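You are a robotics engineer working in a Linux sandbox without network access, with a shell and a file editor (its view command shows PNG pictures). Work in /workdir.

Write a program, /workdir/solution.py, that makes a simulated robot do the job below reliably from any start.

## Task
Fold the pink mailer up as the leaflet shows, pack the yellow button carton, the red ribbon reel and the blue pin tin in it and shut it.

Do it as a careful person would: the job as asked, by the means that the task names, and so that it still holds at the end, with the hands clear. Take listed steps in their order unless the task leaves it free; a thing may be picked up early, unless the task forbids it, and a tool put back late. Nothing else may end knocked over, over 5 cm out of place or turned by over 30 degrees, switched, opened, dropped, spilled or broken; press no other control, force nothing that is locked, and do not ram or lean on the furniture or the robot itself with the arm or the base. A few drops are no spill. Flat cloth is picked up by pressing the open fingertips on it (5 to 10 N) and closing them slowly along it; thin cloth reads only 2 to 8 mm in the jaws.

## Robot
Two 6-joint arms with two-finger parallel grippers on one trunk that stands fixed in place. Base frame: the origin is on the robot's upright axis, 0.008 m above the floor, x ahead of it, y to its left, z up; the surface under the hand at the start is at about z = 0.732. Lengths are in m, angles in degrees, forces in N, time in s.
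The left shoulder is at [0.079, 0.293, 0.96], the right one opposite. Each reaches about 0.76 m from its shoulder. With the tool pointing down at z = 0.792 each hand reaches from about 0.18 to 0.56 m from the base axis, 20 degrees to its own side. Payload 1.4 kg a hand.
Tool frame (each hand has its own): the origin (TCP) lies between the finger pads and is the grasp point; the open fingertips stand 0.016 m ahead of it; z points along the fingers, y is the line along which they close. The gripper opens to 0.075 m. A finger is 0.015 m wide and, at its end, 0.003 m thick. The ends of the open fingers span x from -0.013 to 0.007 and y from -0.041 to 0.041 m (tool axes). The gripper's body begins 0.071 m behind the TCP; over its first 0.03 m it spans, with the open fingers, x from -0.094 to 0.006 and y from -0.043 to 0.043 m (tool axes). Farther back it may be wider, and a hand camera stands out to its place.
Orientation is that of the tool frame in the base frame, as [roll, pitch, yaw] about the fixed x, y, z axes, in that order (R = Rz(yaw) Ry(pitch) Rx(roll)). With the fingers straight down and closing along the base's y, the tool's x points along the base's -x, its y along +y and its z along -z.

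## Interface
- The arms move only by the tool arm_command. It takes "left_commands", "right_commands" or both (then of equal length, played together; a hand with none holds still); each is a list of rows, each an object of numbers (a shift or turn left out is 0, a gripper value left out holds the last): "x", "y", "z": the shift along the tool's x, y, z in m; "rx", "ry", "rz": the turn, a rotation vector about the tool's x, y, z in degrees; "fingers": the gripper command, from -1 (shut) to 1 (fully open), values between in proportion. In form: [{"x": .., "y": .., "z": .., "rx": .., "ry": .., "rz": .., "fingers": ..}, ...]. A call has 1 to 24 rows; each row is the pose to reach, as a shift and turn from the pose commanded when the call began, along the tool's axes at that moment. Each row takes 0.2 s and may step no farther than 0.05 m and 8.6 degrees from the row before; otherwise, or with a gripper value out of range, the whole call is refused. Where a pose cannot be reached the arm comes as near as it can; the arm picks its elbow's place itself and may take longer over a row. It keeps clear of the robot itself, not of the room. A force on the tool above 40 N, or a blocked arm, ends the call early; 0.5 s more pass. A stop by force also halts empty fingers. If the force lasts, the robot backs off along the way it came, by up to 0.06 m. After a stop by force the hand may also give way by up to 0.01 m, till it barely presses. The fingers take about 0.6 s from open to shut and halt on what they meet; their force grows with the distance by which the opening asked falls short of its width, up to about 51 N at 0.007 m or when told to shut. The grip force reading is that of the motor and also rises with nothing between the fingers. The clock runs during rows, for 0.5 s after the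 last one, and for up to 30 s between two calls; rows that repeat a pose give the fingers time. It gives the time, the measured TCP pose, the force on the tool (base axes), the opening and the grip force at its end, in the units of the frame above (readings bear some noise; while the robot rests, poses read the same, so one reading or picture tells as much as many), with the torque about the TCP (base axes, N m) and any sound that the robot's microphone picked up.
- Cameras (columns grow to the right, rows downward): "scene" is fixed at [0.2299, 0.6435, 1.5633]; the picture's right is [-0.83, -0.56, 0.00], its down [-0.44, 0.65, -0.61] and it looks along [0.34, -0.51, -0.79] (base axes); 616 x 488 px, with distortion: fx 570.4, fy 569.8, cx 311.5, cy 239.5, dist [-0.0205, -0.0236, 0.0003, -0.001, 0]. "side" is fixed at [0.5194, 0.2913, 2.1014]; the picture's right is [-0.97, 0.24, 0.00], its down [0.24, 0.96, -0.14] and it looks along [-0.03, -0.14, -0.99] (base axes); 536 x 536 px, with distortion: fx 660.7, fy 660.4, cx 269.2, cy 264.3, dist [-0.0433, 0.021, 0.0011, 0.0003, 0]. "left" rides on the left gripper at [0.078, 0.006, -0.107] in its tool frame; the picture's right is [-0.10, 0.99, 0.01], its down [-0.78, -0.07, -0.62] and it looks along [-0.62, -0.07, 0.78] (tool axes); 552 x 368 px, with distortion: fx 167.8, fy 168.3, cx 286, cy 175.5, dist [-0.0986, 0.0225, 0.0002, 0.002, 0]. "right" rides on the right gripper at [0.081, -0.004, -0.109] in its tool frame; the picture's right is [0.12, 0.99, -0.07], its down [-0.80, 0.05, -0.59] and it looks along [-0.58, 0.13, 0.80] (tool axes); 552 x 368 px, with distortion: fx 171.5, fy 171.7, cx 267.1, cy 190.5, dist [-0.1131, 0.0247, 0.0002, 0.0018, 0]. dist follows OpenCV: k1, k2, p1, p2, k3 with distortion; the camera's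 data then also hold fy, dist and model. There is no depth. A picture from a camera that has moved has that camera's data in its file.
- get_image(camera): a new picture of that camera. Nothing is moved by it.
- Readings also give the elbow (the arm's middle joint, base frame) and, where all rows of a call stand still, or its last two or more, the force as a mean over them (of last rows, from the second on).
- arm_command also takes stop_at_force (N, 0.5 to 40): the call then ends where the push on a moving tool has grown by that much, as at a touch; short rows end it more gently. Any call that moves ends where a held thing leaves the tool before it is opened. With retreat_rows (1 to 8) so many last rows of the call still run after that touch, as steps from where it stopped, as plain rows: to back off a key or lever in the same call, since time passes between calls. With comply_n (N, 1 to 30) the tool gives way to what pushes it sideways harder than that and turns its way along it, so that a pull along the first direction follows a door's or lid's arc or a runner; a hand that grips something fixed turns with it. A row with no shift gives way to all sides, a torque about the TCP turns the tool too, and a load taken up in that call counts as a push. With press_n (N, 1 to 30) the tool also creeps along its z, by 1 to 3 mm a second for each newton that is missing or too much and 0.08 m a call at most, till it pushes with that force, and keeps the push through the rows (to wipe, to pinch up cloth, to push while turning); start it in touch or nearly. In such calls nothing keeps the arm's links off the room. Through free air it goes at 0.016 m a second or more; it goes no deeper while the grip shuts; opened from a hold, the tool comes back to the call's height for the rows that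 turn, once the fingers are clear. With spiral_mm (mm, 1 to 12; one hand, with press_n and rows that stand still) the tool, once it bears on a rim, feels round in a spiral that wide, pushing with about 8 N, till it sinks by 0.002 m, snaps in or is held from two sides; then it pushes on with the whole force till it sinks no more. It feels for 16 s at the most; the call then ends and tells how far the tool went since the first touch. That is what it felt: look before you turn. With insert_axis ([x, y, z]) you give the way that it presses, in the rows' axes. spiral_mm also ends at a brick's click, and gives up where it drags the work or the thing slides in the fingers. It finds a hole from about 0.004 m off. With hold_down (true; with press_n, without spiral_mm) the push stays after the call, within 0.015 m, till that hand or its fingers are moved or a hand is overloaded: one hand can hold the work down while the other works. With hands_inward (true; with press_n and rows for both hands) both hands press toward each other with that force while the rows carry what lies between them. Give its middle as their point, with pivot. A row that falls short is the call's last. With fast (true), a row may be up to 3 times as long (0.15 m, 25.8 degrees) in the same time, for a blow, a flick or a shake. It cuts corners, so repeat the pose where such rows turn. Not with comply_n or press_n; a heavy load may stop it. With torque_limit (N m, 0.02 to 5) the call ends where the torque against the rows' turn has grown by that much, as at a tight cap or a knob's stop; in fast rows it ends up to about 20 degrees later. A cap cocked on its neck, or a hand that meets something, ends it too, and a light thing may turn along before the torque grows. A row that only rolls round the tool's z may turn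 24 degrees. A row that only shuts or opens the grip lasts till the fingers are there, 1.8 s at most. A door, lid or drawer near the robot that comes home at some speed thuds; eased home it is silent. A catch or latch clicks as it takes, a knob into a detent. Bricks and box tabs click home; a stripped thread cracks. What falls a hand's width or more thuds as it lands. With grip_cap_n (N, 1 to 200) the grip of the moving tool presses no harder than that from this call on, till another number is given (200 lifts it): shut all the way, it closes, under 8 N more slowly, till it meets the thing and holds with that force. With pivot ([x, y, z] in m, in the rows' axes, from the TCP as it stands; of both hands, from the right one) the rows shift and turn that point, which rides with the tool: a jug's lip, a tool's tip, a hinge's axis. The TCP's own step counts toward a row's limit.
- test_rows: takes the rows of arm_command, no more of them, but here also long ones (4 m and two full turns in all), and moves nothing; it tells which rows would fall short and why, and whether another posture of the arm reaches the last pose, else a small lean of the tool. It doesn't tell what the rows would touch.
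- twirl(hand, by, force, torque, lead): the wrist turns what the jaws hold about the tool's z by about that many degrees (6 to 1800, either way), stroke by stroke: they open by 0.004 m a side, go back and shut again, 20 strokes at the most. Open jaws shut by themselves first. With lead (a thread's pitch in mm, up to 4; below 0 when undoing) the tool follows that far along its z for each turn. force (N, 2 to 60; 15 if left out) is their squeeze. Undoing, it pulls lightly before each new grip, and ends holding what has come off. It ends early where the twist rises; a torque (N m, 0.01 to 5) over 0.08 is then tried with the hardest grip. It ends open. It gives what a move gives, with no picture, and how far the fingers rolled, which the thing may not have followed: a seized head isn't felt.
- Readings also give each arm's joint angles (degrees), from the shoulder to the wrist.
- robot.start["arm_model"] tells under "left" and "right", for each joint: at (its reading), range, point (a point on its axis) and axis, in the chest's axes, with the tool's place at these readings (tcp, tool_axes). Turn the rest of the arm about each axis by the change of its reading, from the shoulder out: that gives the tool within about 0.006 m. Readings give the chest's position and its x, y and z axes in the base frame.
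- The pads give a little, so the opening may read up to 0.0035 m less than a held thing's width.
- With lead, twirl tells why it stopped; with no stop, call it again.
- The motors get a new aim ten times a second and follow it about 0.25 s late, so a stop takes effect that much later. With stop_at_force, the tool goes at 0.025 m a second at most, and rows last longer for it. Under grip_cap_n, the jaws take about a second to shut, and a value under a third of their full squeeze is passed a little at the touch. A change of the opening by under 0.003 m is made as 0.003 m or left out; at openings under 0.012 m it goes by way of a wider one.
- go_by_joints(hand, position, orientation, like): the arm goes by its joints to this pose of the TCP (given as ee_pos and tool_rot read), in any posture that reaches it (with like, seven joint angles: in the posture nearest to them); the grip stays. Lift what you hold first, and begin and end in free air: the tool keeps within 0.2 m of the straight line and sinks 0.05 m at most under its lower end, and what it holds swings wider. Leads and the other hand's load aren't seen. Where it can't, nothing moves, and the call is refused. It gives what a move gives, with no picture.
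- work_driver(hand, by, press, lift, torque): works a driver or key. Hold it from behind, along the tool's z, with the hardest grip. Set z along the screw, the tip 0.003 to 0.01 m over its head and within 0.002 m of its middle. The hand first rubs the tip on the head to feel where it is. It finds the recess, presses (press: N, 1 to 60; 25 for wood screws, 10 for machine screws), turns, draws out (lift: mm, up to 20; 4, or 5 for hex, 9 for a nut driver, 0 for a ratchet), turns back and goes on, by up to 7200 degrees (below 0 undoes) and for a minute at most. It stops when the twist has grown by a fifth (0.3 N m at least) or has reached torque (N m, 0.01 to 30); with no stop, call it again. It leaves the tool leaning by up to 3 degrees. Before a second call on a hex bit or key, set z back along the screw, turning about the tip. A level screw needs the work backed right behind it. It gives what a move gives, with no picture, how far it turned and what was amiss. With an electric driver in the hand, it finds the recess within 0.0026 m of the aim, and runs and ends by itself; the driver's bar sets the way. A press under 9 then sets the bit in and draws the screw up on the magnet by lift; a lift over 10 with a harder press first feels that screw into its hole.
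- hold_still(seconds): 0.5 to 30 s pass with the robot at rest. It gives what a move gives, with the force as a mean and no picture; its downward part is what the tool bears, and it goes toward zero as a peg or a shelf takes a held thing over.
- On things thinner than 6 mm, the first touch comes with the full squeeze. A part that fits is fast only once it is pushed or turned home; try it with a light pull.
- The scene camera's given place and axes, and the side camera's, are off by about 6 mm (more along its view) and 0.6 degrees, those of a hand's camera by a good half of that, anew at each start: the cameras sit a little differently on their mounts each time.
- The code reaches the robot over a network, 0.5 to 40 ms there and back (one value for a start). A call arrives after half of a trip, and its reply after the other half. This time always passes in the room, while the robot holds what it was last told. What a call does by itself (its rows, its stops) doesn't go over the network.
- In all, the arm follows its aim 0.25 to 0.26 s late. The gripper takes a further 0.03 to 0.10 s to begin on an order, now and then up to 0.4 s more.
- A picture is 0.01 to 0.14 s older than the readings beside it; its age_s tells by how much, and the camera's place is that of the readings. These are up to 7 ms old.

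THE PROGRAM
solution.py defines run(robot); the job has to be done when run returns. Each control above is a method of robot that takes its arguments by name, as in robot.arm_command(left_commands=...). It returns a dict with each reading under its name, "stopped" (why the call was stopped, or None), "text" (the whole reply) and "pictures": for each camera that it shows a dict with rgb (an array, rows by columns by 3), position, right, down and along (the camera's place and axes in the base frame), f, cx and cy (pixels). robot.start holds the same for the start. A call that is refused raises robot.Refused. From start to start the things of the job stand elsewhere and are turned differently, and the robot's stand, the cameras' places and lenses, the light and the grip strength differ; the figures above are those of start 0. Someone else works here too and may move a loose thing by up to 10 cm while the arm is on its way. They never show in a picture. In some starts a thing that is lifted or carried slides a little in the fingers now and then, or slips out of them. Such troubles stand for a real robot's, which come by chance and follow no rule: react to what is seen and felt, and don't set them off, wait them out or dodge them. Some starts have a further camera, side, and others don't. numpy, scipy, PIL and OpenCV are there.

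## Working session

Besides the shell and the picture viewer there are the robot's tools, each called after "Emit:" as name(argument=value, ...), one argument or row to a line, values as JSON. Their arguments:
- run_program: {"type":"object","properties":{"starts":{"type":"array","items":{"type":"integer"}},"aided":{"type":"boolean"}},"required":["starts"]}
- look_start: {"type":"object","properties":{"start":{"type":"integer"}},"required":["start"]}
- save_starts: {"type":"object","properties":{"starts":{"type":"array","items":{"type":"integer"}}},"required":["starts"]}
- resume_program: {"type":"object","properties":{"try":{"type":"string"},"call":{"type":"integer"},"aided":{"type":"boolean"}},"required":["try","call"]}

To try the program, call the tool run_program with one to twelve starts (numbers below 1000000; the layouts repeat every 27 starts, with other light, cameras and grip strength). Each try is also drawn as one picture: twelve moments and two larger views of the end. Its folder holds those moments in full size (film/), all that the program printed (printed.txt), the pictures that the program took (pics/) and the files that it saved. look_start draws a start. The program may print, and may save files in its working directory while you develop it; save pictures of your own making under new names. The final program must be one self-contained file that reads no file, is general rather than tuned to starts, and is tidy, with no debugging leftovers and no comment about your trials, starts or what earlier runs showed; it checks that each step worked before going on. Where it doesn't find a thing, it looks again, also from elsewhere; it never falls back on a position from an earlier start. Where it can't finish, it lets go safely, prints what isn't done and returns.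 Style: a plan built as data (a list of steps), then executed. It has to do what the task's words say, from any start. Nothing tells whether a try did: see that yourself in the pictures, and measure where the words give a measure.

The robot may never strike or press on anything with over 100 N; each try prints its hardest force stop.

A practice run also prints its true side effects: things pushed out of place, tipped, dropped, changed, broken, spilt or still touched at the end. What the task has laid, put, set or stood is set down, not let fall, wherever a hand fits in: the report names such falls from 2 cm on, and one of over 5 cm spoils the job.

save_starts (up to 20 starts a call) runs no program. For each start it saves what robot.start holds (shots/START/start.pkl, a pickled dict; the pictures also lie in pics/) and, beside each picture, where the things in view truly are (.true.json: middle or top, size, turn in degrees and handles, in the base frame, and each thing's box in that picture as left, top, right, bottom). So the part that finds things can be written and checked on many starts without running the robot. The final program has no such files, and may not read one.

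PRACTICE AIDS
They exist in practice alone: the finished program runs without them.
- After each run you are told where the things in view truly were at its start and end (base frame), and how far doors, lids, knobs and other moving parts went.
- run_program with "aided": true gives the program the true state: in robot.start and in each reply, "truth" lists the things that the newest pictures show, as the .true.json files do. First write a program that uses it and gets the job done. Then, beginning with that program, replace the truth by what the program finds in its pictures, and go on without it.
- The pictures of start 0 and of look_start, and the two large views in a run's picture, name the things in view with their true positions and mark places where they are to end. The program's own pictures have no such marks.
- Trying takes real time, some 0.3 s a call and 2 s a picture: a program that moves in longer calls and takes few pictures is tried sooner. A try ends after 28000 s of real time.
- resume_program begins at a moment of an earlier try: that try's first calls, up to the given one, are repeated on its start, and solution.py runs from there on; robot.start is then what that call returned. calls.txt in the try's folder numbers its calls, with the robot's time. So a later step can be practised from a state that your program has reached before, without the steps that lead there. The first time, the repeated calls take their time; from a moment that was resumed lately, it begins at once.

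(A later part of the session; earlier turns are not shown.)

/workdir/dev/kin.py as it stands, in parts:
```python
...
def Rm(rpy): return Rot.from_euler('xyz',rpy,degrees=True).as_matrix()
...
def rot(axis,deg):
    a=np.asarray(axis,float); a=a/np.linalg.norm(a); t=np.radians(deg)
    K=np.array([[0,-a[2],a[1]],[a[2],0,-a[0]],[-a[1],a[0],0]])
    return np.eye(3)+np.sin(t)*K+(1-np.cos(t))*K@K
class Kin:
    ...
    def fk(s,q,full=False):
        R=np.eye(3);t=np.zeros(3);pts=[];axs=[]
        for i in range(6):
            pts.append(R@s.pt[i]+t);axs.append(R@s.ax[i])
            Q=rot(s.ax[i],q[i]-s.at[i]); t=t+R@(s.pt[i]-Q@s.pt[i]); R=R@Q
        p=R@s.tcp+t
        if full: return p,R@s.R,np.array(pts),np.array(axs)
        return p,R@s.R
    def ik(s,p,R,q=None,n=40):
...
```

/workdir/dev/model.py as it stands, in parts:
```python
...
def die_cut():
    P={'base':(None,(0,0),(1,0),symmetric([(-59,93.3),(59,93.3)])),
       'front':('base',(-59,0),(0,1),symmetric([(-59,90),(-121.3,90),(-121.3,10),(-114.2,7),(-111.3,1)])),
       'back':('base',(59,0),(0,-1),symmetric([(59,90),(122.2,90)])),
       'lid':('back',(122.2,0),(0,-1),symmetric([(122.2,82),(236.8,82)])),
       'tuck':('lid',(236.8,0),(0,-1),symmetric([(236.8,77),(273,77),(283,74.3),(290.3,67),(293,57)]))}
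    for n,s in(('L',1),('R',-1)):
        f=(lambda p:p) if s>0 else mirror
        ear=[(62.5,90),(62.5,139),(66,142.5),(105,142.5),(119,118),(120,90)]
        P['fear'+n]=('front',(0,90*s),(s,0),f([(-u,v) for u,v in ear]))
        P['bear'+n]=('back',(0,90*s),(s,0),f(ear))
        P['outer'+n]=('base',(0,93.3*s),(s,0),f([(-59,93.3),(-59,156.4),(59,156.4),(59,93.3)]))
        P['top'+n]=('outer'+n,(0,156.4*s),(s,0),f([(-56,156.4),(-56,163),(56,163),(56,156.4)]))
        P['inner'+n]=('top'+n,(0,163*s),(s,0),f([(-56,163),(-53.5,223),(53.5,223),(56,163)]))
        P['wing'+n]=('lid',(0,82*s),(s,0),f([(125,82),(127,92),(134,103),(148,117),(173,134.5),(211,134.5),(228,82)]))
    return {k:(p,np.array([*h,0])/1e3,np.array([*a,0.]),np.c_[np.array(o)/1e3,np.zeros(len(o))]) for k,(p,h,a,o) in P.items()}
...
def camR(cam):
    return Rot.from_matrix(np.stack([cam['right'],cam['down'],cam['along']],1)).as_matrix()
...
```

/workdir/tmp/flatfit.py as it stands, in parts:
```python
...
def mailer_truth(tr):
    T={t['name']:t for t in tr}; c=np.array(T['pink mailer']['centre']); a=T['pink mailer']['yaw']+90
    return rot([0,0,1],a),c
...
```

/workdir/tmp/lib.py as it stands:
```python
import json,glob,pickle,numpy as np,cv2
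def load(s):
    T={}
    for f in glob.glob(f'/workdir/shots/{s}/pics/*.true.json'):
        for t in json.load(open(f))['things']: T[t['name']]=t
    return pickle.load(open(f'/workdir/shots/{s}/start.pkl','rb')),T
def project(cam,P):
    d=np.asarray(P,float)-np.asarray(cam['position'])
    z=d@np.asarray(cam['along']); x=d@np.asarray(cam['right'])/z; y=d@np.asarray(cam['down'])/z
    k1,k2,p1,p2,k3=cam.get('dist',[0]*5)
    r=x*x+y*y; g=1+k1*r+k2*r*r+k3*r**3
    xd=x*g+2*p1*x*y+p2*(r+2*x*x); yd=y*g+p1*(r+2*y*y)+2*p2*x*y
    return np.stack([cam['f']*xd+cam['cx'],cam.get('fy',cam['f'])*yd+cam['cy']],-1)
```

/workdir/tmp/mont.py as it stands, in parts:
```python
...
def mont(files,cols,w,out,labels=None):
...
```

View /workdir/tmp/a.png

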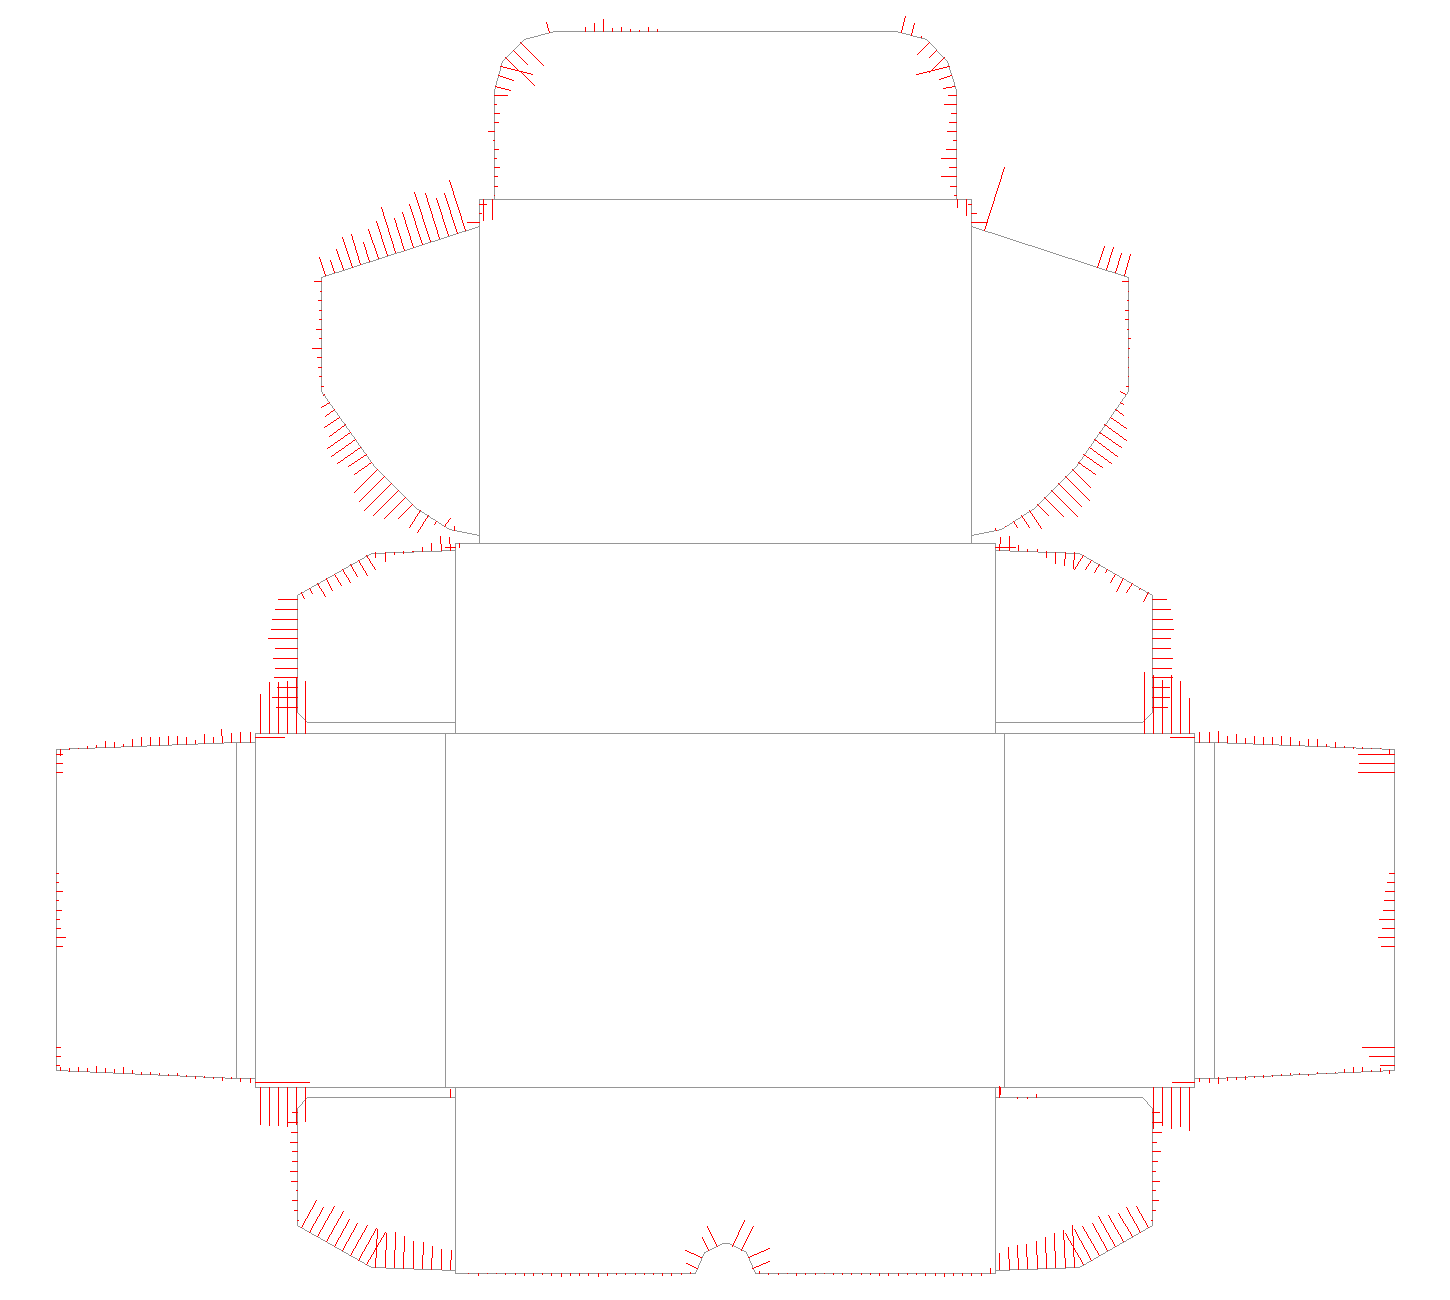

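```bash
cd /workdir; python3 - <<'E'
import re
s=open('dev/model.py').read()
s=s.replace("""        ear=[(62.5,90),(62.5,139),(66,142.5),(105,142.5),(119,118),(120,90)]
        P['fear'+n]=('front',(0,90*s),(s,0),f([(-u,v) for u,v in ear]))
        P['bear'+n]=('back',(0,90*s),(s,0),f(ear))""","""        P['fear'+n]=('front',(0,90*s),(s,0),f([(-62.5,90),(-62.5,139.5),(-66,143),(-103.6,143),(-117.7,118),(-119.3,90)]))
        P['bear'+n]=('back',(0,90*s),(s,0),f([(62.5,90),(62.5,139.5),(66,143),(104.5,143),(118.5,118),(120.3,90)]))""")
s=s.replace("[(-59,93.3),(-59,156.4),(59,156.4),(59,93.3)]","[(-60.5,93.3),(-60.5,156.4),(60.5,156.4),(60.5,93.3)]")
s=s.replace("[(125,82),(127,92),(134,103),(148,117),(173,134.5),(211,134.5),(228,82)]","[(125,82),(127,92),(133.5,103.3),(147,118),(172.6,134.6),(211.6,134.6),(229.8,82)]")
s=s.replace("(273,77),(283,74.3),(290.3,67),(293,57)","(273,76.6),(282.5,73.3),(289.8,66.5),(293.2,57)").replace("(-53.5,223),(53.5,223)","(-53.4,222.7),(53.4,222.7)")
s=s.replace("(-121.3,10),(-114.2,7),(-111.3,1)","(-121.3,10.5),(-113.8,7.5),(-110.6,1)")
open('dev/model.py','w').write(s)
E
python3 tmp/flatfit.py | tail -4; cat > tmp/calfit.py <<'E'
import sys; sys.path[:0]=['/workdir/tmp','/workdir/dev']
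import pickle
from kin import *; from model import *
from scipy.optimize import least_squares
np.set_printoptions(precision=2,suppress=True,linewidth=200)
data=pickle.load(open('tmp/cal.pkl','rb')); ix=[0,1,3,4,5,6]
def grav(K,q):
    p,R,pts,axs=K.fk(q,True)
    cs=[(pts[1]+pts[2])/2,(pts[2]+pts[3])/2,(pts[3]+pts[4])/2,pts[5],p+R@[-0.044,0,-0.09]]; ms=[1.4,1.0,.45,.4,.7]
    return np.array([sum(m*axs[j]@np.cross(c-pts[j],[0,0,-9.8]) for i,(c,m) in enumerate(zip(cs,ms)) if i+1>=j) for j in range(6)])
for (st,h),D in data.items():
    s,_=pickle.load(open(f'runs/005_start{st}/out.pkl','rb')); K=Kin(s,h)
    rows=[]
    for o,cam,R,p,C,pc,Rc in D:
        q=np.array(o[h+'_joint angles'])[ix]; pt,Rt,pts,axs=K.fk(q,True); qc,_=K.ik(pc,Rc,q); cp=cam['position']
        y=np.r_[Rot.from_matrix(R@camR(cam).T).as_rotvec(),p-cp]
        J=np.r_[axs.T,np.cross(axs,cp-pts).T]*np.pi/180
        tw=lambda A,c:np.r_[A.T,np.cross(A,cp-c).T]*np.pi/180
        tr=lambda A:np.r_[0*A.T,A.T]*1e-3
        g=grav(K,q)
        B=dict(off=J,world=np.c_[tr(np.eye(3)),tw(np.eye(3)[2:],[.35,.1,.74])],mount=np.c_[tr(Rt.T),tw(Rt.T,cp)],flex=(J*g)[:,1:4],lash=J*np.clip(qc-q,-.5,.5)*2,glash=(J*np.tanh(g*10))[:,3:])
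        W=np.linalg.cholesky(np.linalg.inv(C*.3+np.diag([1e-6]*3+[1e-7]*3))).T
        E=np.c_[np.cross(np.eye(3),pt-cp).T,np.eye(3)]
        rows.append((y,B,W,E))
    for use in (['world','mount'],['off','world','mount'],['off','world','mount','flex'],['off','world','mount','lash'],['off','world','mount','flex','lash','glash']):
        A=[np.concatenate([B[u] for u in use],1) for y,B,W,E in rows]
        AA=np.concatenate([r[2]@a for r,a in zip(rows,A)]); yy=np.concatenate([r[2]@r[0] for r in rows])
        x=np.linalg.solve(AA.T@AA+np.eye(AA.shape[1])*.1,AA.T@yy)
        e=np.array([np.r_[np.degrees((r[0]-a@x)[:3]),1000*r[3]@(r[0]-a@x)] for r,a in zip(rows,A)])
        print(st,h,use,np.sqrt((e**2).mean(0)))
        if len(use) in(3,6): print('    ',x)
E
python3 tmp/calfit.py
```

```text
11 right 287 0.18 [ 0.5 -0.2 -0.7] [ 3.2 -7.3  0.1]
11 right 335 0.15 [ 0.6 -0.5 -0.2] [-1.  -6.   1.5]
11 right 327 0.2 [ 0.6 -0.5 -0.5] [ 2.2 -6.7  1.6]
{(7, 'left'): 24, (7, 'right'): 24, (11, 'left'): 24, (11, 'right'): 12}
7 left ['world', 'mount'] [1.12 1.14 0.51 1.68 2.05 2.42]
7 left ['off', 'world', 'mount'] [0.19 0.24 0.26 1.1  2.37 1.55]
     [ 0.29 -0.5   1.36 -3.01 -0.19  1.47 -4.53  3.06  0.89  0.03 -0.73 -2.    0.81  0.23 -0.15 -0.81]
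7 left ['off', 'world', 'mount', 'flex'] [0.22 0.25 0.26 0.88 1.97 1.42]
7 left ['off', 'world', 'mount', 'lash'] [0.18 0.22 0.24 1.09 1.84 1.49]
7 left ['off', 'world', 'mount', 'flex', 'lash', 'glash'] [0.2  0.21 0.23 0.91 1.61 1.43]
     [ 0.32 -2.23  1.22 -2.71 -0.14  1.66 -3.72  2.51 -0.63 -0.   -1.26 -1.6   2.65  0.28 -0.17 -0.68  0.13  0.05  0.79 -0.2  -0.13 -0.12 -0.02 -0.08 -0.08  0.02  0.11  5.63]
7 right ['world', 'mount'] [1.7  1.7  0.48 2.41 2.7  2.25]
7 right ['off', 'world', 'mount'] [0.17 0.2  0.32 1.09 1.99 1.46]
     [ 1.08  0.19  0.32 -0.35  3.55 -0.37  1.41  2.29 -2.37 -0.72 -0.92  0.69 -9.77 -0.23  0.32  0.7 ]
7 right ['off', 'world', 'mount', 'flex'] [0.19 0.15 0.32 0.98 1.71 1.45]
7 right ['off', 'world', 'mount', 'lash'] [0.16 0.17 0.26 0.93 1.88 1.33]
7 right ['off', 'world', 'mount', 'flex', 'lash', 'glash'] [0.16 0.13 0.26 0.81 1.52 1.24]
     [ 1.17 -1.02 -0.03 -0.23  3.5  -0.18  1.64  2.62 -4.62 -0.68 -1.61  0.28 -9.05 -0.14  0.26  0.58  0.07  0.08  0.2  -0.24 -0.1  -0.02 -0.02 -0.1  -0.04  0.24  0.03 -1.58]
11 left ['world', 'mount'] [2.04 1.83 0.65 2.63 2.32 3.76]
11 left ['off', 'world', 'mount'] [0.3  0.27 0.16 1.27 2.32 1.2 ]
     [ 0.58 -0.5   1.36 -4.62 -1.42 -2.13 -8.69  5.78  3.48  0.47  0.79  0.19  1.65  0.14  0.1  -0.68]
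11 left ['off', 'world', 'mount', 'flex'] [0.3  0.27 0.16 0.89 2.   1.17]
11 left ['off', 'world', 'mount', 'lash'] [0.28 0.24 0.15 1.22 2.12 1.2 ]
11 left ['off', 'world', 'mount', 'flex', 'lash', 'glash'] [0.3  0.22 0.14 0.87 1.85 1.16]
     [ 0.61 -2.13  0.78 -4.13 -1.38 -1.84 -7.58  5.02  1.62  0.43  0.41  0.74  3.09  0.2   0.06 -0.46  0.11  0.16  0.5  -0.11 -0.04 -0.07 -0.08 -0.09 -0.05  0.07  0.08  4.32]
11 right ['world', 'mount'] [0.37 0.23 0.35 1.9  1.83 1.32]
11 right ['off', 'world', 'mount'] [0.19 0.18 0.17 1.23 1.4  0.65]
     [-0.17 -0.21  0.94 -1.28 -0.57  0.83 -2.94 -3.96 -1.18 -0.67 -2.33  1.76  0.36 -0.07 -0.28 -1.07]
11 right ['off', 'world', 'mount', 'flex'] [0.17 0.18 0.17 1.07 1.4  0.65]
11 right ['off', 'world', 'mount', 'lash'] [0.18 0.19 0.16 1.22 1.33 0.61]
11 right ['off', 'world', 'mount', 'flex', 'lash', 'glash'] [0.17 0.18 0.15 1.01 1.35 0.55]
     [-0.14 -0.45 -0.77 -1.19 -0.69  0.67 -3.7  -4.94 -1.73 -0.96 -2.44  1.74 -0.74 -0.08 -0.28 -1.16  0.04  0.2   1.33 -0.06 -0.09 -0.21 -0.03  0.01 -0.01 -1.19 -0.13  0.76]
```

```bash
cd /workdir; python3 - <<'E'
s=open('tmp/calfit.py').read()
s=s.replace("        W=np.linalg","""        B['lin']=np.concatenate([tr(np.eye(3))*d for d in (pt-[.35,.1,.82])*10],1)
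        B['rotoff']=np.r_[axs.T,np.cross(axs,cp-pt).T]*np.pi/180
        B['gain']=J*np.radians(q-K.at)
        B['sin']=np.c_[J*np.sin(np.radians(q)),J*np.cos(np.radians(q))]
        B['sin2']=np.c_[J*np.sin(2*np.radians(q)),J*np.cos(2*np.radians(q))]
        B['tilt']=tw(np.eye(3)[:2],pts[0])
        B['len']=tr(np.array([(pts[i+1]-pts[i])/np.linalg.norm(pts[i+1]-pts[i]) for i in range(5)]))
        B['lat']=tr(axs[[1,4]])
        W=np.linalg""")
s=s[:s.index("    for use in")]+"""    for use in ([],['lin'],['rotoff'],['gain'],['sin'],['sin2'],['tilt'],['len'],['lat'],['lash'],['flex'],['rotoff','lash'],['rotoff','lash','flex'],['rotoff','lin','lash']):
        A=[np.concatenate([B[u] for u in ['off','world','mount']+use],1) for y,B,W,E in rows]; e=[]
        for k in range(len(rows)):
            AA=np.concatenate([r[2]@a for i,(r,a) in enumerate(zip(rows,A)) if i!=k]); yy=np.concatenate([r[2]@r[0] for i,r in enumerate(rows) if i!=k])
            x=np.linalg.solve(AA.T@AA+np.eye(AA.shape[1])*.1,AA.T@yy); r=rows[k];a=A[k]
            e.append(np.r_[np.degrees((r[0]-a@x)[:3]),1000*r[3]@(r[0]-a@x)])
        print(st,h,use,np.sqrt((np.array(e)**2).mean(0)))
        if use==['rotoff','lash']: print(x)
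    if st==11: break
"""
open('tmp/calfit2.py','w').write(s)
E
python3 tmp/calfit2.py
```

```text
7 left [] [0.21 0.27 0.27 1.25 2.71 1.72]
7 left ['lin'] [0.21 0.24 0.28 0.6  0.97 0.72]
7 left ['rotoff'] [0.2  0.25 0.27 1.02 1.96 1.83]
7 left ['gain'] [0.23 0.26 0.29 1.18 1.77 1.7 ]
7 left ['sin'] [0.21 0.27 0.29 1.24 1.79 1.67]
7 left ['sin2'] [0.21 0.27 0.29 1.28 1.88 1.65]
7 left ['tilt'] [0.27 0.24 0.24 0.9  2.36 0.87]
7 left ['len'] [0.23 0.24 0.27 1.19 1.58 1.58]
7 left ['lat'] [0.2  0.25 0.27 1.2  1.7  1.82]
7 left ['lash'] [0.21 0.25 0.26 1.31 2.16 1.73]
7 left ['flex'] [0.24 0.29 0.27 1.03 2.32 1.67]
7 left ['rotoff', 'lash'] [0.2  0.23 0.27 1.07 1.57 1.79]
[-0.12  0.22  0.61 -1.52 -1.21  1.25 -2.69  1.95  1.35 -0.37 -1.85 -1.27 -0.14  0.29 -0.15 -0.4  -0.35 -0.5  -0.5  -0.5   1.03  0.28 -0.22 -0.08 -0.17 -0.12 -0.12 -0.08]
7 left ['rotoff', 'lash', 'flex'] [0.21 0.19 0.27 1.07 1.56 1.81]
7 left ['rotoff', 'lin', 'lash'] [0.2  0.2  0.27 0.59 0.95 0.6 ]
7 right [] [0.18 0.22 0.34 1.22 2.27 1.61]
7 right ['lin'] [0.2  0.22 0.34 1.17 0.86 1.34]
7 right ['rotoff'] [0.18 0.21 0.34 1.24 1.61 1.38]
7 right ['gain'] [0.22 0.15 0.35 1.27 1.52 1.7 ]
7 right ['sin'] [0.22 0.16 0.37 1.28 1.54 1.86]
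7 right ['sin2'] [0.22 0.17 0.37 1.3  1.57 1.92]
7 right ['tilt'] [0.16 0.22 0.24 1.09 1.84 0.85]
7 right ['len'] [0.19 0.21 0.34 1.34 1.37 1.72]
7 right ['lat'] [0.19 0.22 0.33 1.39 1.75 1.7 ]
7 right ['lash'] [0.19 0.19 0.28 1.05 2.26 1.55]
7 right ['flex'] [0.23 0.17 0.34 1.1  2.   1.66]
7 right ['rotoff', 'lash'] [0.18 0.18 0.29 1.04 1.6  1.36]
[  0.7    0.68  -0.17   0.67   2.12  -0.1    2.66   3.88  -1.14  -0.35  -2.04   0.25 -10.57  -0.23   0.35   0.67   0.01  -0.35  -0.35  -0.35   1.44  -0.29  -0.23  -0.04  -0.03  -0.08  -0.11  -0.05]
7 right ['rotoff', 'lash', 'flex'] [0.2  0.1  0.29 1.   1.43 1.28]
7 right ['rotoff', 'lin', 'lash'] [0.19 0.18 0.3  0.96 1.04 0.57]
11 left [] [0.31 0.29 0.17 1.46 2.66 1.32]
11 left ['lin'] [0.29 0.26 0.17 0.85 1.21 0.6 ]
11 left ['rotoff'] [0.28 0.27 0.18 1.12 1.94 1.65]
11 left ['gain'] [0.32 0.3  0.17 1.13 1.81 1.37]
11 left ['sin'] [0.3  0.29 0.18 1.22 1.82 1.49]
11 left ['sin2'] [0.33 0.3  0.19 1.27 2.08 1.47]
11 left ['tilt'] [0.31 0.26 0.2  1.13 2.41 0.72]
11 left ['len'] [0.32 0.27 0.17 1.27 1.44 1.3 ]
11 left ['lat'] [0.28 0.28 0.17 1.15 1.6  1.61]
11 left ['lash'] [0.32 0.28 0.16 1.52 2.51 1.49]
11 left ['flex'] [0.33 0.31 0.17 1.09 2.3  1.4 ]
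11 left ['rotoff', 'lash'] [0.29 0.26 0.17 1.24 1.81 1.76]
[ 0.2   0.29  0.43 -2.84 -2.42 -1.64 -6.83  4.64  2.41  0.16 -0.37  0.73 -0.05  0.25  0.12 -0.93 -0.26 -0.56 -0.56 -0.56  1.05 -1.07 -0.1   0.01 -0.08 -0.08 -0.12 -0.06]
11 left ['rotoff', 'lash', 'flex'] [0.31 0.26 0.17 1.1  1.78 1.79]
11 left ['rotoff', 'lin', 'lash'] [0.3  0.22 0.17 0.79 1.05 0.53]
```

```bash
cd /workdir; python3 - <<'E'
s=open('tmp/calfit2.py').read()
a=s.index("    for use in"); b=s.index("\n",a)
s=s[:a]+"    for use in (['lin'],['tilt','lash'],['tilt','len','lat'],['tilt','lash','len','lat'],['tilt','lash','gain'],['tilt','lash','flex'],['tilt','lash','lin'],['tilt','lash','lin','flex','gain']):"+s[b:]
s=s.replace("if use==['rotoff','lash']: print(x)","if use in(['tilt','lash','lin'],['tilt','lash','len','lat'],['tilt','lash','gain']): print('      ',x)").replace("np.eye(AA.shape[1])*.1","np.eye(AA.shape[1])*.01")
open('tmp/calfit3.py','w').write(s)
E
python3 tmp/calfit3.py
```

```text
7 left ['lin'] [0.21 0.24 0.28 0.61 0.97 0.72]
7 left ['tilt', 'lash'] [0.25 0.21 0.23 0.85 1.93 0.74]
7 left ['tilt', 'len', 'lat'] [0.2  0.24 0.24 0.66 1.33 0.71]
7 left ['tilt', 'lash', 'len', 'lat'] [0.18 0.21 0.22 0.78 1.22 0.64]
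       [-0.21  0.62  0.08 -2.42 -0.77 -0.03 -2.04  1.5   4.15 -0.28 -1.43 -4.94 -1.02  0.31 -0.23 -2.32  0.4  -0.76 -0.21 -0.06 -0.07 -0.09 -0.16 -0.04 -7.68 -1.57 -2.21 -1.19 -0.15 -3.01 -0.79]
7 left ['tilt', 'lash', 'gain'] [0.25 0.19 0.22 0.85 1.5  0.74]
       [ 0.25 -0.28  1.76 -3.11 -0.8   0.02 -3.7   2.5  -1.71  0.02 -1.4  -5.07  1.22  0.32 -0.17 -2.4   0.24 -1.11 -0.23 -0.07 -0.05 -0.04 -0.13 -0.04  0.02 -0.02 -0.71 -0.84 -0.51 -0.05]
7 left ['tilt', 'lash', 'flex'] [0.27 0.19 0.22 0.86 1.74 0.67]
7 left ['tilt', 'lash', 'lin'] [0.16 0.2  0.23 0.6  0.95 0.62]
       [ 0.19  0.24  0.33 -2.31 -0.62 -0.58 -6.99  4.78 -1.07  0.05 -0.52 -6.53  1.21  0.3  -0.22 -2.88  0.26 -0.68 -0.2  -0.06 -0.04 -0.09 -0.16 -0.05 -0.29  0.09 -0.28  0.09 -2.49  0.86 -0.33 -1.51 -0.71]
7 left ['tilt', 'lash', 'lin', 'flex', 'gain'] [0.19 0.2  0.21 0.66 0.83 0.6 ]
7 right ['lin'] [0.2  0.22 0.34 1.16 0.87 1.34]
7 right ['tilt', 'lash'] [0.13 0.17 0.18 0.99 1.78 0.69]
7 right ['tilt', 'len', 'lat'] [0.14 0.22 0.24 1.09 0.9  0.86]
7 right ['tilt', 'lash', 'len', 'lat'] [0.1  0.18 0.19 0.96 1.   0.63]
       [ 0.94  0.79 -0.25 -0.21  2.63  2.15  5.01  7.18  2.32 -0.44 -2.5  -4.62 -8.02 -0.11  0.34 -1.44 -0.43 -0.91 -0.18 -0.11 -0.07 -0.06 -0.15 -0.06 -8.05 -2.   -2.27 -3.19 -4.1   1.19  2.33]
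7 right ['tilt', 'lash', 'gain'] [0.14 0.1  0.2  0.89 1.09 0.72]
       [ 1.28  0.69  0.6  -0.6   2.69  1.29  2.22  3.42 -5.02 -0.53 -1.93 -2.55 -9.69 -0.13  0.27 -0.53  0.1  -1.3  -0.18 -0.1  -0.05 -0.05 -0.1  -0.02 -0.32 -0.38 -0.74 -0.7  -0.55 -0.04]
7 right ['tilt', 'lash', 'flex'] [0.14 0.11 0.19 0.98 1.44 0.71]
7 right ['tilt', 'lash', 'lin'] [0.1  0.17 0.19 0.98 0.93 0.62]
       [ 1.01  0.27  0.62 -0.59  2.61  1.63  0.96  1.6  -1.48 -0.39 -1.78 -3.07 -9.06 -0.11  0.33 -0.79 -0.5  -0.93 -0.18 -0.11 -0.07 -0.07 -0.15 -0.06 -0.94 -0.38 -0.53  0.29 -2.21 -0.29  0.03 -0.74 -0.33]
7 right ['tilt', 'lash', 'lin', 'flex', 'gain'] [0.11 0.12 0.19 0.96 0.88 0.68]
11 left ['lin'] [0.29 0.26 0.17 0.85 1.21 0.6 ]
11 left ['tilt', 'lash'] [0.3  0.23 0.16 1.09 2.16 0.68]
11 left ['tilt', 'len', 'lat'] [0.26 0.26 0.19 0.77 1.23 0.7 ]
11 left ['tilt', 'lash', 'len', 'lat'] [0.23 0.23 0.16 0.71 1.12 0.57]
       [ 0.18  0.35 -0.16 -3.48 -1.88 -0.66 -5.29  3.55  4.14  0.31 -0.88  4.38 -2.23  0.25  0.03  0.94  0.31 -0.7  -0.19 -0.03 -0.03 -0.1  -0.17 -0.07 -9.84 -1.86 -3.36 -0.07 -0.74 -2.6  -1.06]
11 left ['tilt', 'lash', 'gain'] [0.3  0.22 0.16 0.84 1.53 0.71]
       [ 0.6  -0.55  2.06 -4.64 -1.91 -3.35 -7.26  4.78 -1.35  0.56 -0.04 -2.2   0.45  0.25  0.03 -1.94  0.24 -0.97 -0.2  -0.07 -0.03 -0.03 -0.15 -0.09 -0.04 -0.19 -0.96 -1.05 -0.43  0.04]
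11 left ['tilt', 'lash', 'flex'] [0.32 0.2  0.15 0.88 1.93 0.61]
11 left ['tilt', 'lash', 'lin'] [0.24 0.23 0.15 0.71 1.03 0.51]
       [  0.5    0.06   0.51  -3.89  -1.77  -2.12 -10.7    7.16  -0.78   0.61   0.27   0.87   0.64   0.24   0.04  -0.52   0.22  -0.64  -0.2   -0.03  -0.04  -0.1   -0.17  -0.07  -0.8   -0.08  -0.26   0.4
  -2.37   0.69  -1.19  -0.67  -0.01]
11 left ['tilt', 'lash', 'lin', 'flex', 'gain'] [0.23 0.23 0.13 0.78 0.95 0.54]
```

```bash
cd /workdir; python3 - <<'E'
import sys; sys.path[:0]=['tmp','dev']
from lib import load; from kin import *; from model import *; from mont import mont
ims=[]
for st in (7,11,2,21,22,15):
    s,T=load(st)
    for h in('left','right'):
        cam=s['pictures'][h]; p=np.array(s[h+'_ee_pos']); R=Rm(s[h+'_tool_rot'])
        print(st,h,((cam['position']-p)@R).round(3),(cam['along']@R).round(2),cam['f'])
        im=cv2.resize(cam['rgb'][...,::-1],None,fx=3,fy=3,interpolation=cv2.INTER_CUBIC)
        for y in(-1,1):
            for t in([0.003,y*0.0375,0.016],[0.003,y*0.040,0.016],[0.005,y*0.0415,-0.055],[0.005,y*0.061,-0.055]):
                q=(project(cam,p+R@t)+.5)*3-.5; cv2.circle(im,(int(q[0]),int(q[1])),2,(0,0,255),-1)
        c=((project(cam,p+R@[0,0,-.02]))*3).astype(int); w=int(cam['f']*2.0)
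        if h=='left': ims.append(im[max(0,c[1]-w//2):c[1]+w*2//3,max(0,c[0]-w):c[0]+w])
mont(ims,3,600,'tmp/a.png')
E
```

```text
7 left [ 0.084  0.009 -0.107] [-0.6  -0.02  0.8 ] 182.4
7 right [ 0.084 -0.012 -0.11 ] [-0.54  0.08  0.84] 190.2
11 left [ 0.083  0.01  -0.109] [-0.62 -0.06  0.78] 153.3
11 right [ 0.084 -0.012 -0.108] [-0.66  0.05  0.75] 171.4
2 left [ 0.08   0.01  -0.107] [-0.56 -0.07  0.82] 180.9
2 right [ 0.079 -0.011 -0.107] [-0.67  0.06  0.74] 193.1
21 left [ 0.082  0.009 -0.108] [-0.55 -0.1   0.83] 286.6
21 right [ 0.077 -0.007 -0.106] [-0.62  0.06  0.78] 186.2
22 left [ 0.081  0.01  -0.104] [-0.61 -0.11  0.78] 334.7
22 right [ 0.078 -0.006 -0.105] [-0.58  0.04  0.82] 196.5
15 left [ 0.085  0.008 -0.105] [-0.55 -0.12  0.83] 143.4
15 right [ 0.084 -0.009 -0.104] [-0.66 -0.    0.75] 180.1
```

View /workdir/tmp/a.png

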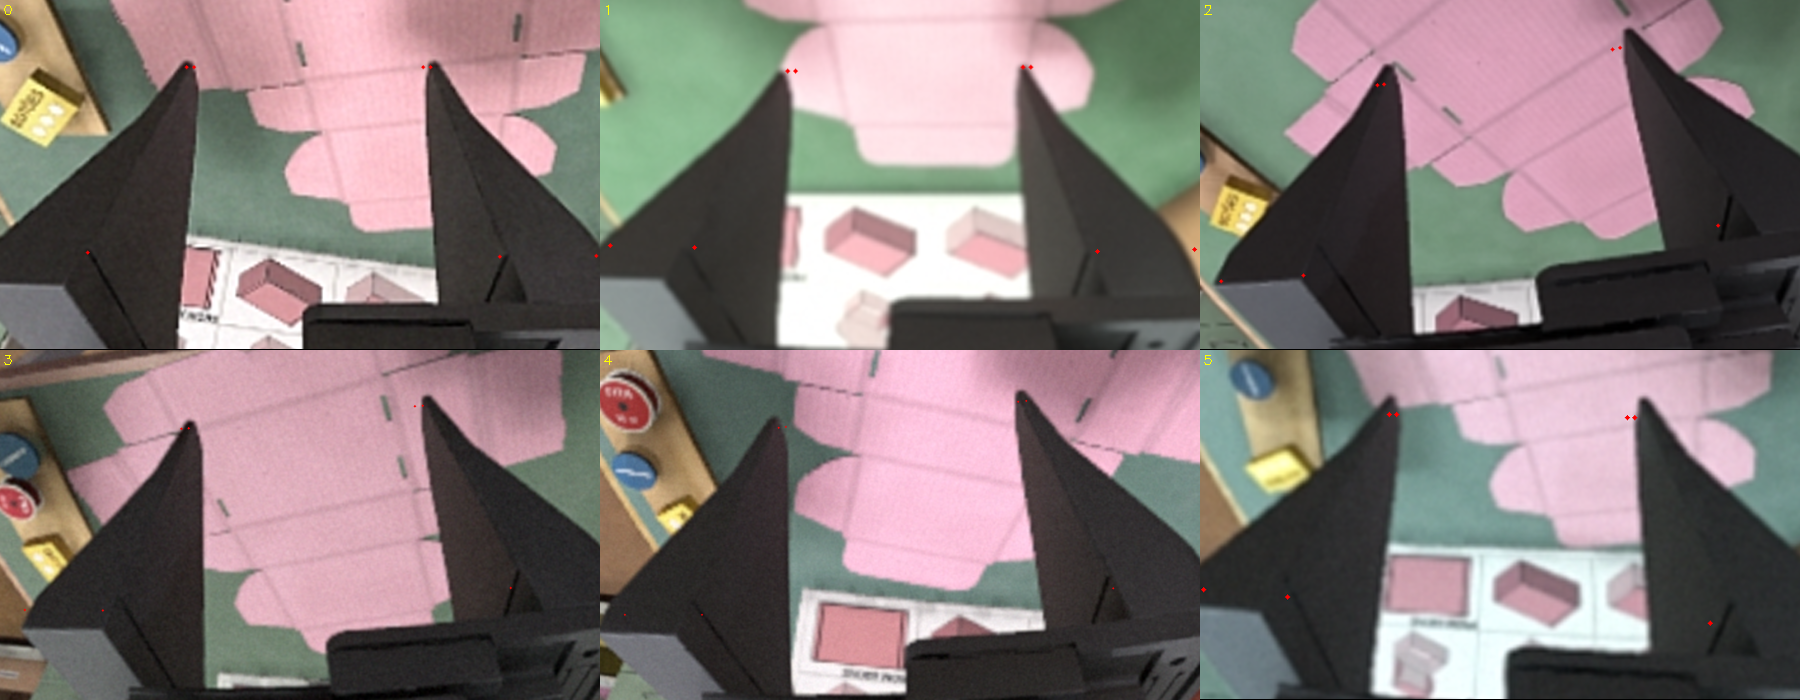

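```bash
cd /workdir; cat > dev/arm.py <<'E'
import numpy as np, cv2
from scipy.spatial.transform import Rotation as Rot
from kin import rot, Rm, rpy
from model import *
X,Y,Z=np.eye(3)
JOINTS=[0,1,3,4,5,6]
TIP=np.array([0,0,0.016])
FRICTION=np.array([0.5,1.1,1.0,1.0,1.15,0.75])
LAG=np.array([0,0,0,0.8,0.6,0.6])
def rv(w): 
    n=np.linalg.norm(w); return rot(w,n) if n>1e-9 else np.eye(3)
def turn(R): return Rot.from_matrix(R).as_rotvec(degrees=True)
# offsets 0:6, play 6:12, shift 12:15, tilt 15:18, links 18:23, lateral 23:25, warp 25:34, sag 34:37, mount 37:43
PRIOR=np.r_[[0]*6,-.2,-.06,-.05,-.08,-.16,-.05,0,0,0,0,-.7,0,[0]*5,0,0,[0]*9,0,0,0,[0]*6].astype(float)
SPREAD=np.r_[1,1,1,3,3,3,[.05]*6,10,10,10,.5,.5,1,6,2,2,2,2,2,2,[1]*9,.1,.1,.3,3,3,4,.4,.4,.4].astype(float)
class Arm:
    def __init__(s,start,side):
        m=start['arm_model'][side]; s.side=side
        C=np.array(start['chest axes']).T; c=np.array(start['chest position'])
        s.at=np.array(m['at'])[JOINTS]; s.rng=np.array(m['range'])[JOINTS]
        s.pt=np.array(m['point'])[JOINTS]@C.T+c; s.ax=np.array(m['axis'])[JOINTS]@C.T
        s.ax/=np.linalg.norm(s.ax,axis=1)[:,None]
        s.K=np.array([np.cross(np.eye(3),a) for a in s.ax]); s.K2=s.K@s.K
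        s.tcp=C@m['tcp']+c; s.R0=Rm(start[side+'_tool_rot'])
        s.cal=PRIOR.copy(); s.cal[15:18]=0
        s.sent=(np.array(start[side+'_ee_pos']),s.R0); s.goal=s.at.copy(); s.push=np.zeros(6); s.bias=np.zeros(6); s.q=s.at.copy(); s.gap=0.075
    def chain(s,q):
        t=np.radians(q-s.at)[:,None,None]; Q=np.eye(3)+np.sin(t)*s.K+(1-np.cos(t))*s.K2
        R=np.eye(3);t=np.zeros(3);pts=np.empty((6,3));axs=np.empty((6,3))
        for i in range(6):
            pts[i]=R@s.pt[i]+t; axs[i]=R@s.ax[i]; R=R@Q[i]; t=pts[i]-R@s.pt[i]
        return R@s.tcp+t,R@s.R0,pts,axs
    def true(s,q,drive=0,cal=None):
        c=s.cal if cal is None else cal
        p,R,pts,axs=s.chain(q+c[:6]+c[6:12]*drive)
        d=np.diff(pts,axis=0); d/=np.linalg.norm(d,axis=1)[:,None]
        p=p+1e-3*(c[18:23]@d+c[23:25]@axs[[1,4]]+10*(p-[.38,.1,.82])@c[25:34].reshape(3,3))
        T=rv(c[15:18]); mid=np.array([.38,.1,.82])
        return T@(p-mid)+mid+1e-3*c[12:15],T@R,pts,axs
    def solve(s,p,R,q=None,fk=None,n=30):
        q=np.array(s.goal if q is None else q,float); fk=fk or s.true
        for _ in range(n):
            pp,RR,pts,axs=fk(q)
            e=np.r_[p-pp,0.2*np.radians(turn(R@RR.T))]
            if e@e<1e-8: break
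            J=np.r_[np.cross(axs,pp-pts).T,0.2*axs.T]
            d=np.degrees(np.linalg.solve(J.T@J+1e-4*np.eye(6),J.T@e)); d*=min(1,25/np.abs(d).max())
            q=np.clip(q+d,s.rng[:,0]+2,s.rng[:,1]-2)
        return q,np.linalg.norm(e)
    def tip(s):
        p,R=s.true(s.q,s.push)[:2]; return p+R@TIP,R
    def aim(s):
        p,R=s.true(s.goal)[:2]; return p+R@TIP,R
class Rig:
    def __init__(s,robot):
        s.robot=robot; s.arm={h:Arm(robot.start,h) for h in('left','right')}; s.last=robot.start
    def take(s,o):
        s.last=o
        for h,a in s.arm.items():
            a.read=(np.array(o[h+'_ee_pos']),Rm(o[h+'_tool_rot'])); a.q=np.array(o[h+'_joint angles'])[JOINTS]
            a.force=np.array(o[h+'_wrist_force']); a.width=o[h+'_grip_width']
    def play(s,tracks,**kw):
        """tracks: hand -> list of (joint angles, gap)"""
        n=max(map(len,tracks.values()))
        for k in range(0,n,24):
            cmds={}
            for h,tr in tracks.items():
                a=s.arm[h]; p0,R0=a.sent; rows=[]
                for i in range(k,min(n,k+24)):
                    q,gap=tr[min(i,len(tr)-1)]; dq=q-a.goal
                    a.push=np.clip(a.push+dq/0.15,-1,1); a.goal=q; a.gap=gap
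                    nxt=tr[i+1][0]-q if i+1<min(len(tr),k+24) else 0*q
                    p,R=a.chain(np.clip(q+a.bias+a.push*(FRICTION-a.cal[6:12])+LAG*nxt,a.rng[:,0]+.2,a.rng[:,1]-.2))[:2]; a.sent=(p,R)
                    rows.append(dict(zip(('x','y','z','rx','ry','rz','fingers'),np.r_[R0.T@(p-p0),turn(R0.T@R),np.clip(gap/0.0375-1,-1,1)].tolist())))
                cmds[h+'_commands']=rows
            o=s.robot.arm_command(**cmds,fast=True,**kw); s.take(o)
            if o['stopped']:
                s.log('STOPPED',o['stopped'])
                for h in tracks:
                    a=s.arm[h]; a.sent=a.read; a.goal=a.q.copy(); a.push*=0; a.bias*=0
                return False
        return True
    def track(s,h,way,speed=0.1,spin=35):
        """way: list of (tip, R, gap)"""
        a=s.arm[h]; p0,R0=a.aim(); g0=a.gap; q=a.goal; tr=[]
        for p,R,g in way:
            R=R0 if R is None else R; g=g0 if g is None else g; w=turn(R@R0.T)
            n=int(max(np.linalg.norm(p-p0)/speed,np.linalg.norm(w)/spin,abs(g-g0)/0.1)/0.2+0.999) or 1
            for t in np.arange(1,n+1)/n:
                Rt=rv(w*t)@R0; q,e=a.solve(p0+t*(p-p0)-Rt@TIP,Rt,q)
                if e>0.002: s.log('UNREACHABLE',h,round(e,4),q.round())
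                tr.append((q,g0+t*(g-g0)))
            p0,R0,g0=p,R,g
        return tr
    def move(s,h,way,speed=0.1,spin=35,**kw): return s.play({h:s.track(h,way,speed,spin)},**kw)
    def swing_track(s,h,p,R,gap=None):
        a=s.arm[h]; best=min((a.solve(p-R@TIP,R,np.r_[a.at[:5],r],n=50) for r in (0,-90,90)),key=lambda r:r[1]); q,e=best
        if e>0.002: s.log('UNREACHABLE swing',h,round(e,4),q.round())
        n=int(np.max(np.abs(q-a.goal)/[8,8,8,10,10,14]))+2; g=a.gap if gap is None else gap
        return [(a.goal+(q-a.goal)*t,a.gap+(g-a.gap)*t) for t in (1-np.cos(np.pi*np.arange(1,n+1)/n))/2]
    def swing(s,h,p,R,gap=None): return s.play({h:s.swing_track(h,p,R,gap)})
    def log(s,*a): print(*a,file=open('log.txt','a'))
def calibrate(a,obs):
    """obs: (q, drive, camera R and p in the tool, seen R, seen p, weight)"""
    def res(c):
        r=[(c-PRIOR)/SPREAD]
        for q,drive,Rc,pc,Rs,ps,W in obs:
            p,R=a.true(q,drive,c)[:2]
            r.append(W@np.r_[np.radians(turn(R@rv(c[40:43])@Rc@Rs.T)),p+R@(pc+1e-3*c[37:40])-ps])
        return np.concatenate(r)
    c=a.cal.copy()
    for _ in range(3):
        r=res(c); J=np.stack([(res(c+1e-3*e)-r)/1e-3 for e in np.eye(len(c))],1); c-=np.linalg.lstsq(J,r,rcond=None)[0]
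    a.cal=c; return np.sqrt(np.mean(res(c)**2))
E
cat > dev/ex.py <<'E'
import pickle, glob, os
from arm import *
np.set_printoptions(precision=1,suppress=True,linewidth=220)
SHORT={'front wall':'front','back wall':'back','lid':'lid','tuck flap':'tuck'}
for w,c in(('left','L'),('right','R')):
    SHORT.update({f'{w} front ear':'fear'+c,f'{w} back ear':'bear'+c,f'{w} outer wall':'outer'+c,f'{w} wall top':'top'+c,f'{w} inner wall':'inner'+c,f'{w} lid wing':'wing'+c})
DOWN=Rm([180,0,180])
class Ex(Rig):
    def setup(s,cal):
        for h,c in pickle.load(open(cal,'rb')).items(): s.arm[h].cal=c
        s.ang={}; s.take(s.robot.start); s.truth(s.robot.start)
    def truth(s,o=None,tag=''):
        o=o or s.last; seen={}
        for t in o.get('truth',[]):
            n=t['name'].replace('pink mailer ','')
            if n=='pink mailer': s.c=np.array(t['centre']); s.yaw=t['yaw']+90; s.tilt=t['tilt']; s.M=rot(Z,s.yaw)
            elif 'now' in t: seen[SHORT.get(n,n)]=t['now']
        s.ang.update(seen)
        s.log(tag,'t',s.last['clock'],'c',s.c*1000,s.yaw,s.tilt,' '.join(f'{k}={v:.0f}' for k,v in sorted(seen.items()) if abs(v)>1),'|',*[f"{h[0]} {s.loc(a.tip()[0])} e{s.loc(a.tip()[0])-s.loc(a.aim()[0])} F{a.force@s.M}" for h,a in s.arm.items() if np.linalg.norm(a.tip()[0]-s.c)<0.33])
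    def loc(s,p): return (p-s.c)@s.M*1000
    def at(s,u,v,w): return s.c+s.M@np.array([u,v,w])/1000
    def ori(s,yaw=0,pu=0,pv=0):
        """yaw of the hand, then fingers leaning to point towards +u and +v"""
        return s.M@rot(X,pv)@rot(Y,-pu)@rot(Z,yaw)@DOWN
    def snap(s,tag='',cams=('scene',)):
        for c in cams: o=s.robot.get_image(camera=c); s.truth(o,tag); s.n=getattr(s,'n',0)+1; cv2.imwrite(f's{s.n:03d}_{tag}_{c}.png',o['pictures'][c]['rgb'][...,::-1])
E
cat > tmp/offcal.py <<'E'
import sys; sys.path[:0]=['/workdir/tmp','/workdir/dev']
import pickle
from arm import *
np.set_printoptions(precision=2,suppress=True,linewidth=200)
data=pickle.load(open('tmp/cal.pkl','rb')); out={}
s,_=pickle.load(open('runs/005_start7/out.pkl','rb'))
for h in('left','right'):
    a=Arm(s,h); obs=[]
    for o,cam,R,p,C,pc,Rc in data[7,h]:
        q=np.array(o[h+'_joint angles'])[JOINTS]; qc,_=a.solve(pc,Rc,q,a.chain); Rt=Rm(o[h+'_tool_rot']); pt=np.array(o[h+'_ee_pos'])
        W=np.linalg.cholesky(np.linalg.inv(C*.3+np.diag([1e-5]*3+[5e-7]*3))).T
        obs.append((q,np.clip(qc-q,-.5,.5)*2,Rt.T@camR(cam),Rt.T@(cam['position']-pt),R,p,W))
    print(calibrate(a,obs),a.cal); out[h]=a.cal
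pickle.dump(out,open('tmp/cal7.pkl','wb'))
E
python3 tmp/offcal.py
cat > solution.py <<'E'
import sys; sys.path[:0]=['/workdir/dev']
from ex import *
def run(robot):
    g=Ex(robot); g.setup('/workdir/tmp/cal7.pkl'); at,ori=g.at,g.ori
    g.swing('left',at(-135,30,80),ori(-90,0,0),0)
    R=ori(0,0,30)
    g.swing('right',at(0,-110,60),R,0); g.truth(tag='r above')
    for z in (20,10,6,3,0,-3,-6,-9):
        g.move('right',[(at(0,-110,z),R,0)],0.05); g.truth(tag=f'r {z}')
    L=ori(-90,0,0)
    for z in (20,5,0,-3,-5):
        g.move('left',[(at(-130,30,z),L,0)],0.05); g.truth(tag=f'l {z}')
    g.snap('down',('scene','left'))
    for u in (-124,-120,-115,-110):
        g.move('left',[(at(u,30,-3),L,0)],0.03); g.truth(tag=f'u {u}')
    def arc(a,r): return at(-59-r*np.cos(np.radians(a)),30,r*np.sin(np.radians(a)))
    for a in (5,10,20,30):
        g.move('left',[(arc(a,52),L,0)],0.03); g.truth(tag=f'a {a}')
    g.snap('lift',('scene','left'))
    for a in (45,60,45,30,15,45,75,90,75,60,45,30,60,90,105,120,90,60,40):
        g.move('left',[(arc(a,48),L,0)],0.05); g.truth(tag=f'a {a}')
    g.snap('end',('scene','left'))
    g.move('left',[(at(-130,30,80),L,0)]); g.truth(tag='free')
    for i in range(3): g.take(robot.hold_still(seconds=10)); g.truth(tag='wait')
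E
```

```text
0.7845900549248369 [ 0.11  0.29  0.09 -2.24 -0.53  2.35 -0.2  -0.05 -0.04 -0.06 -0.17 -0.04 -4.4   3.65  5.54  0.32 -0.58 -0.15 -5.67 -1.55 -0.87 -0.77 -0.69 -0.43  1.12  0.71  0.52  0.13 -0.31 -2.15  0.63 -0.36 -1.34
 -0.16  0.    0.   -0.   -0.92  0.19  0.84  0.38 -0.18 -0.05]
0.7428713237800709 [ 0.47  0.4   0.3  -0.31  2.59  0.82 -0.17 -0.07 -0.03 -0.06 -0.15 -0.05 -0.48  4.27  1.03 -0.47 -1.    0.2  -1.66 -0.44 -0.28 -1.58 -1.41 -0.38 -0.19 -0.14  0.   -0.24  0.45 -1.72 -0.04 -0.07  0.12
  0.02 -0.    0.    0.   -1.19 -1.46 -7.63 -0.11  0.31  0.08]
```

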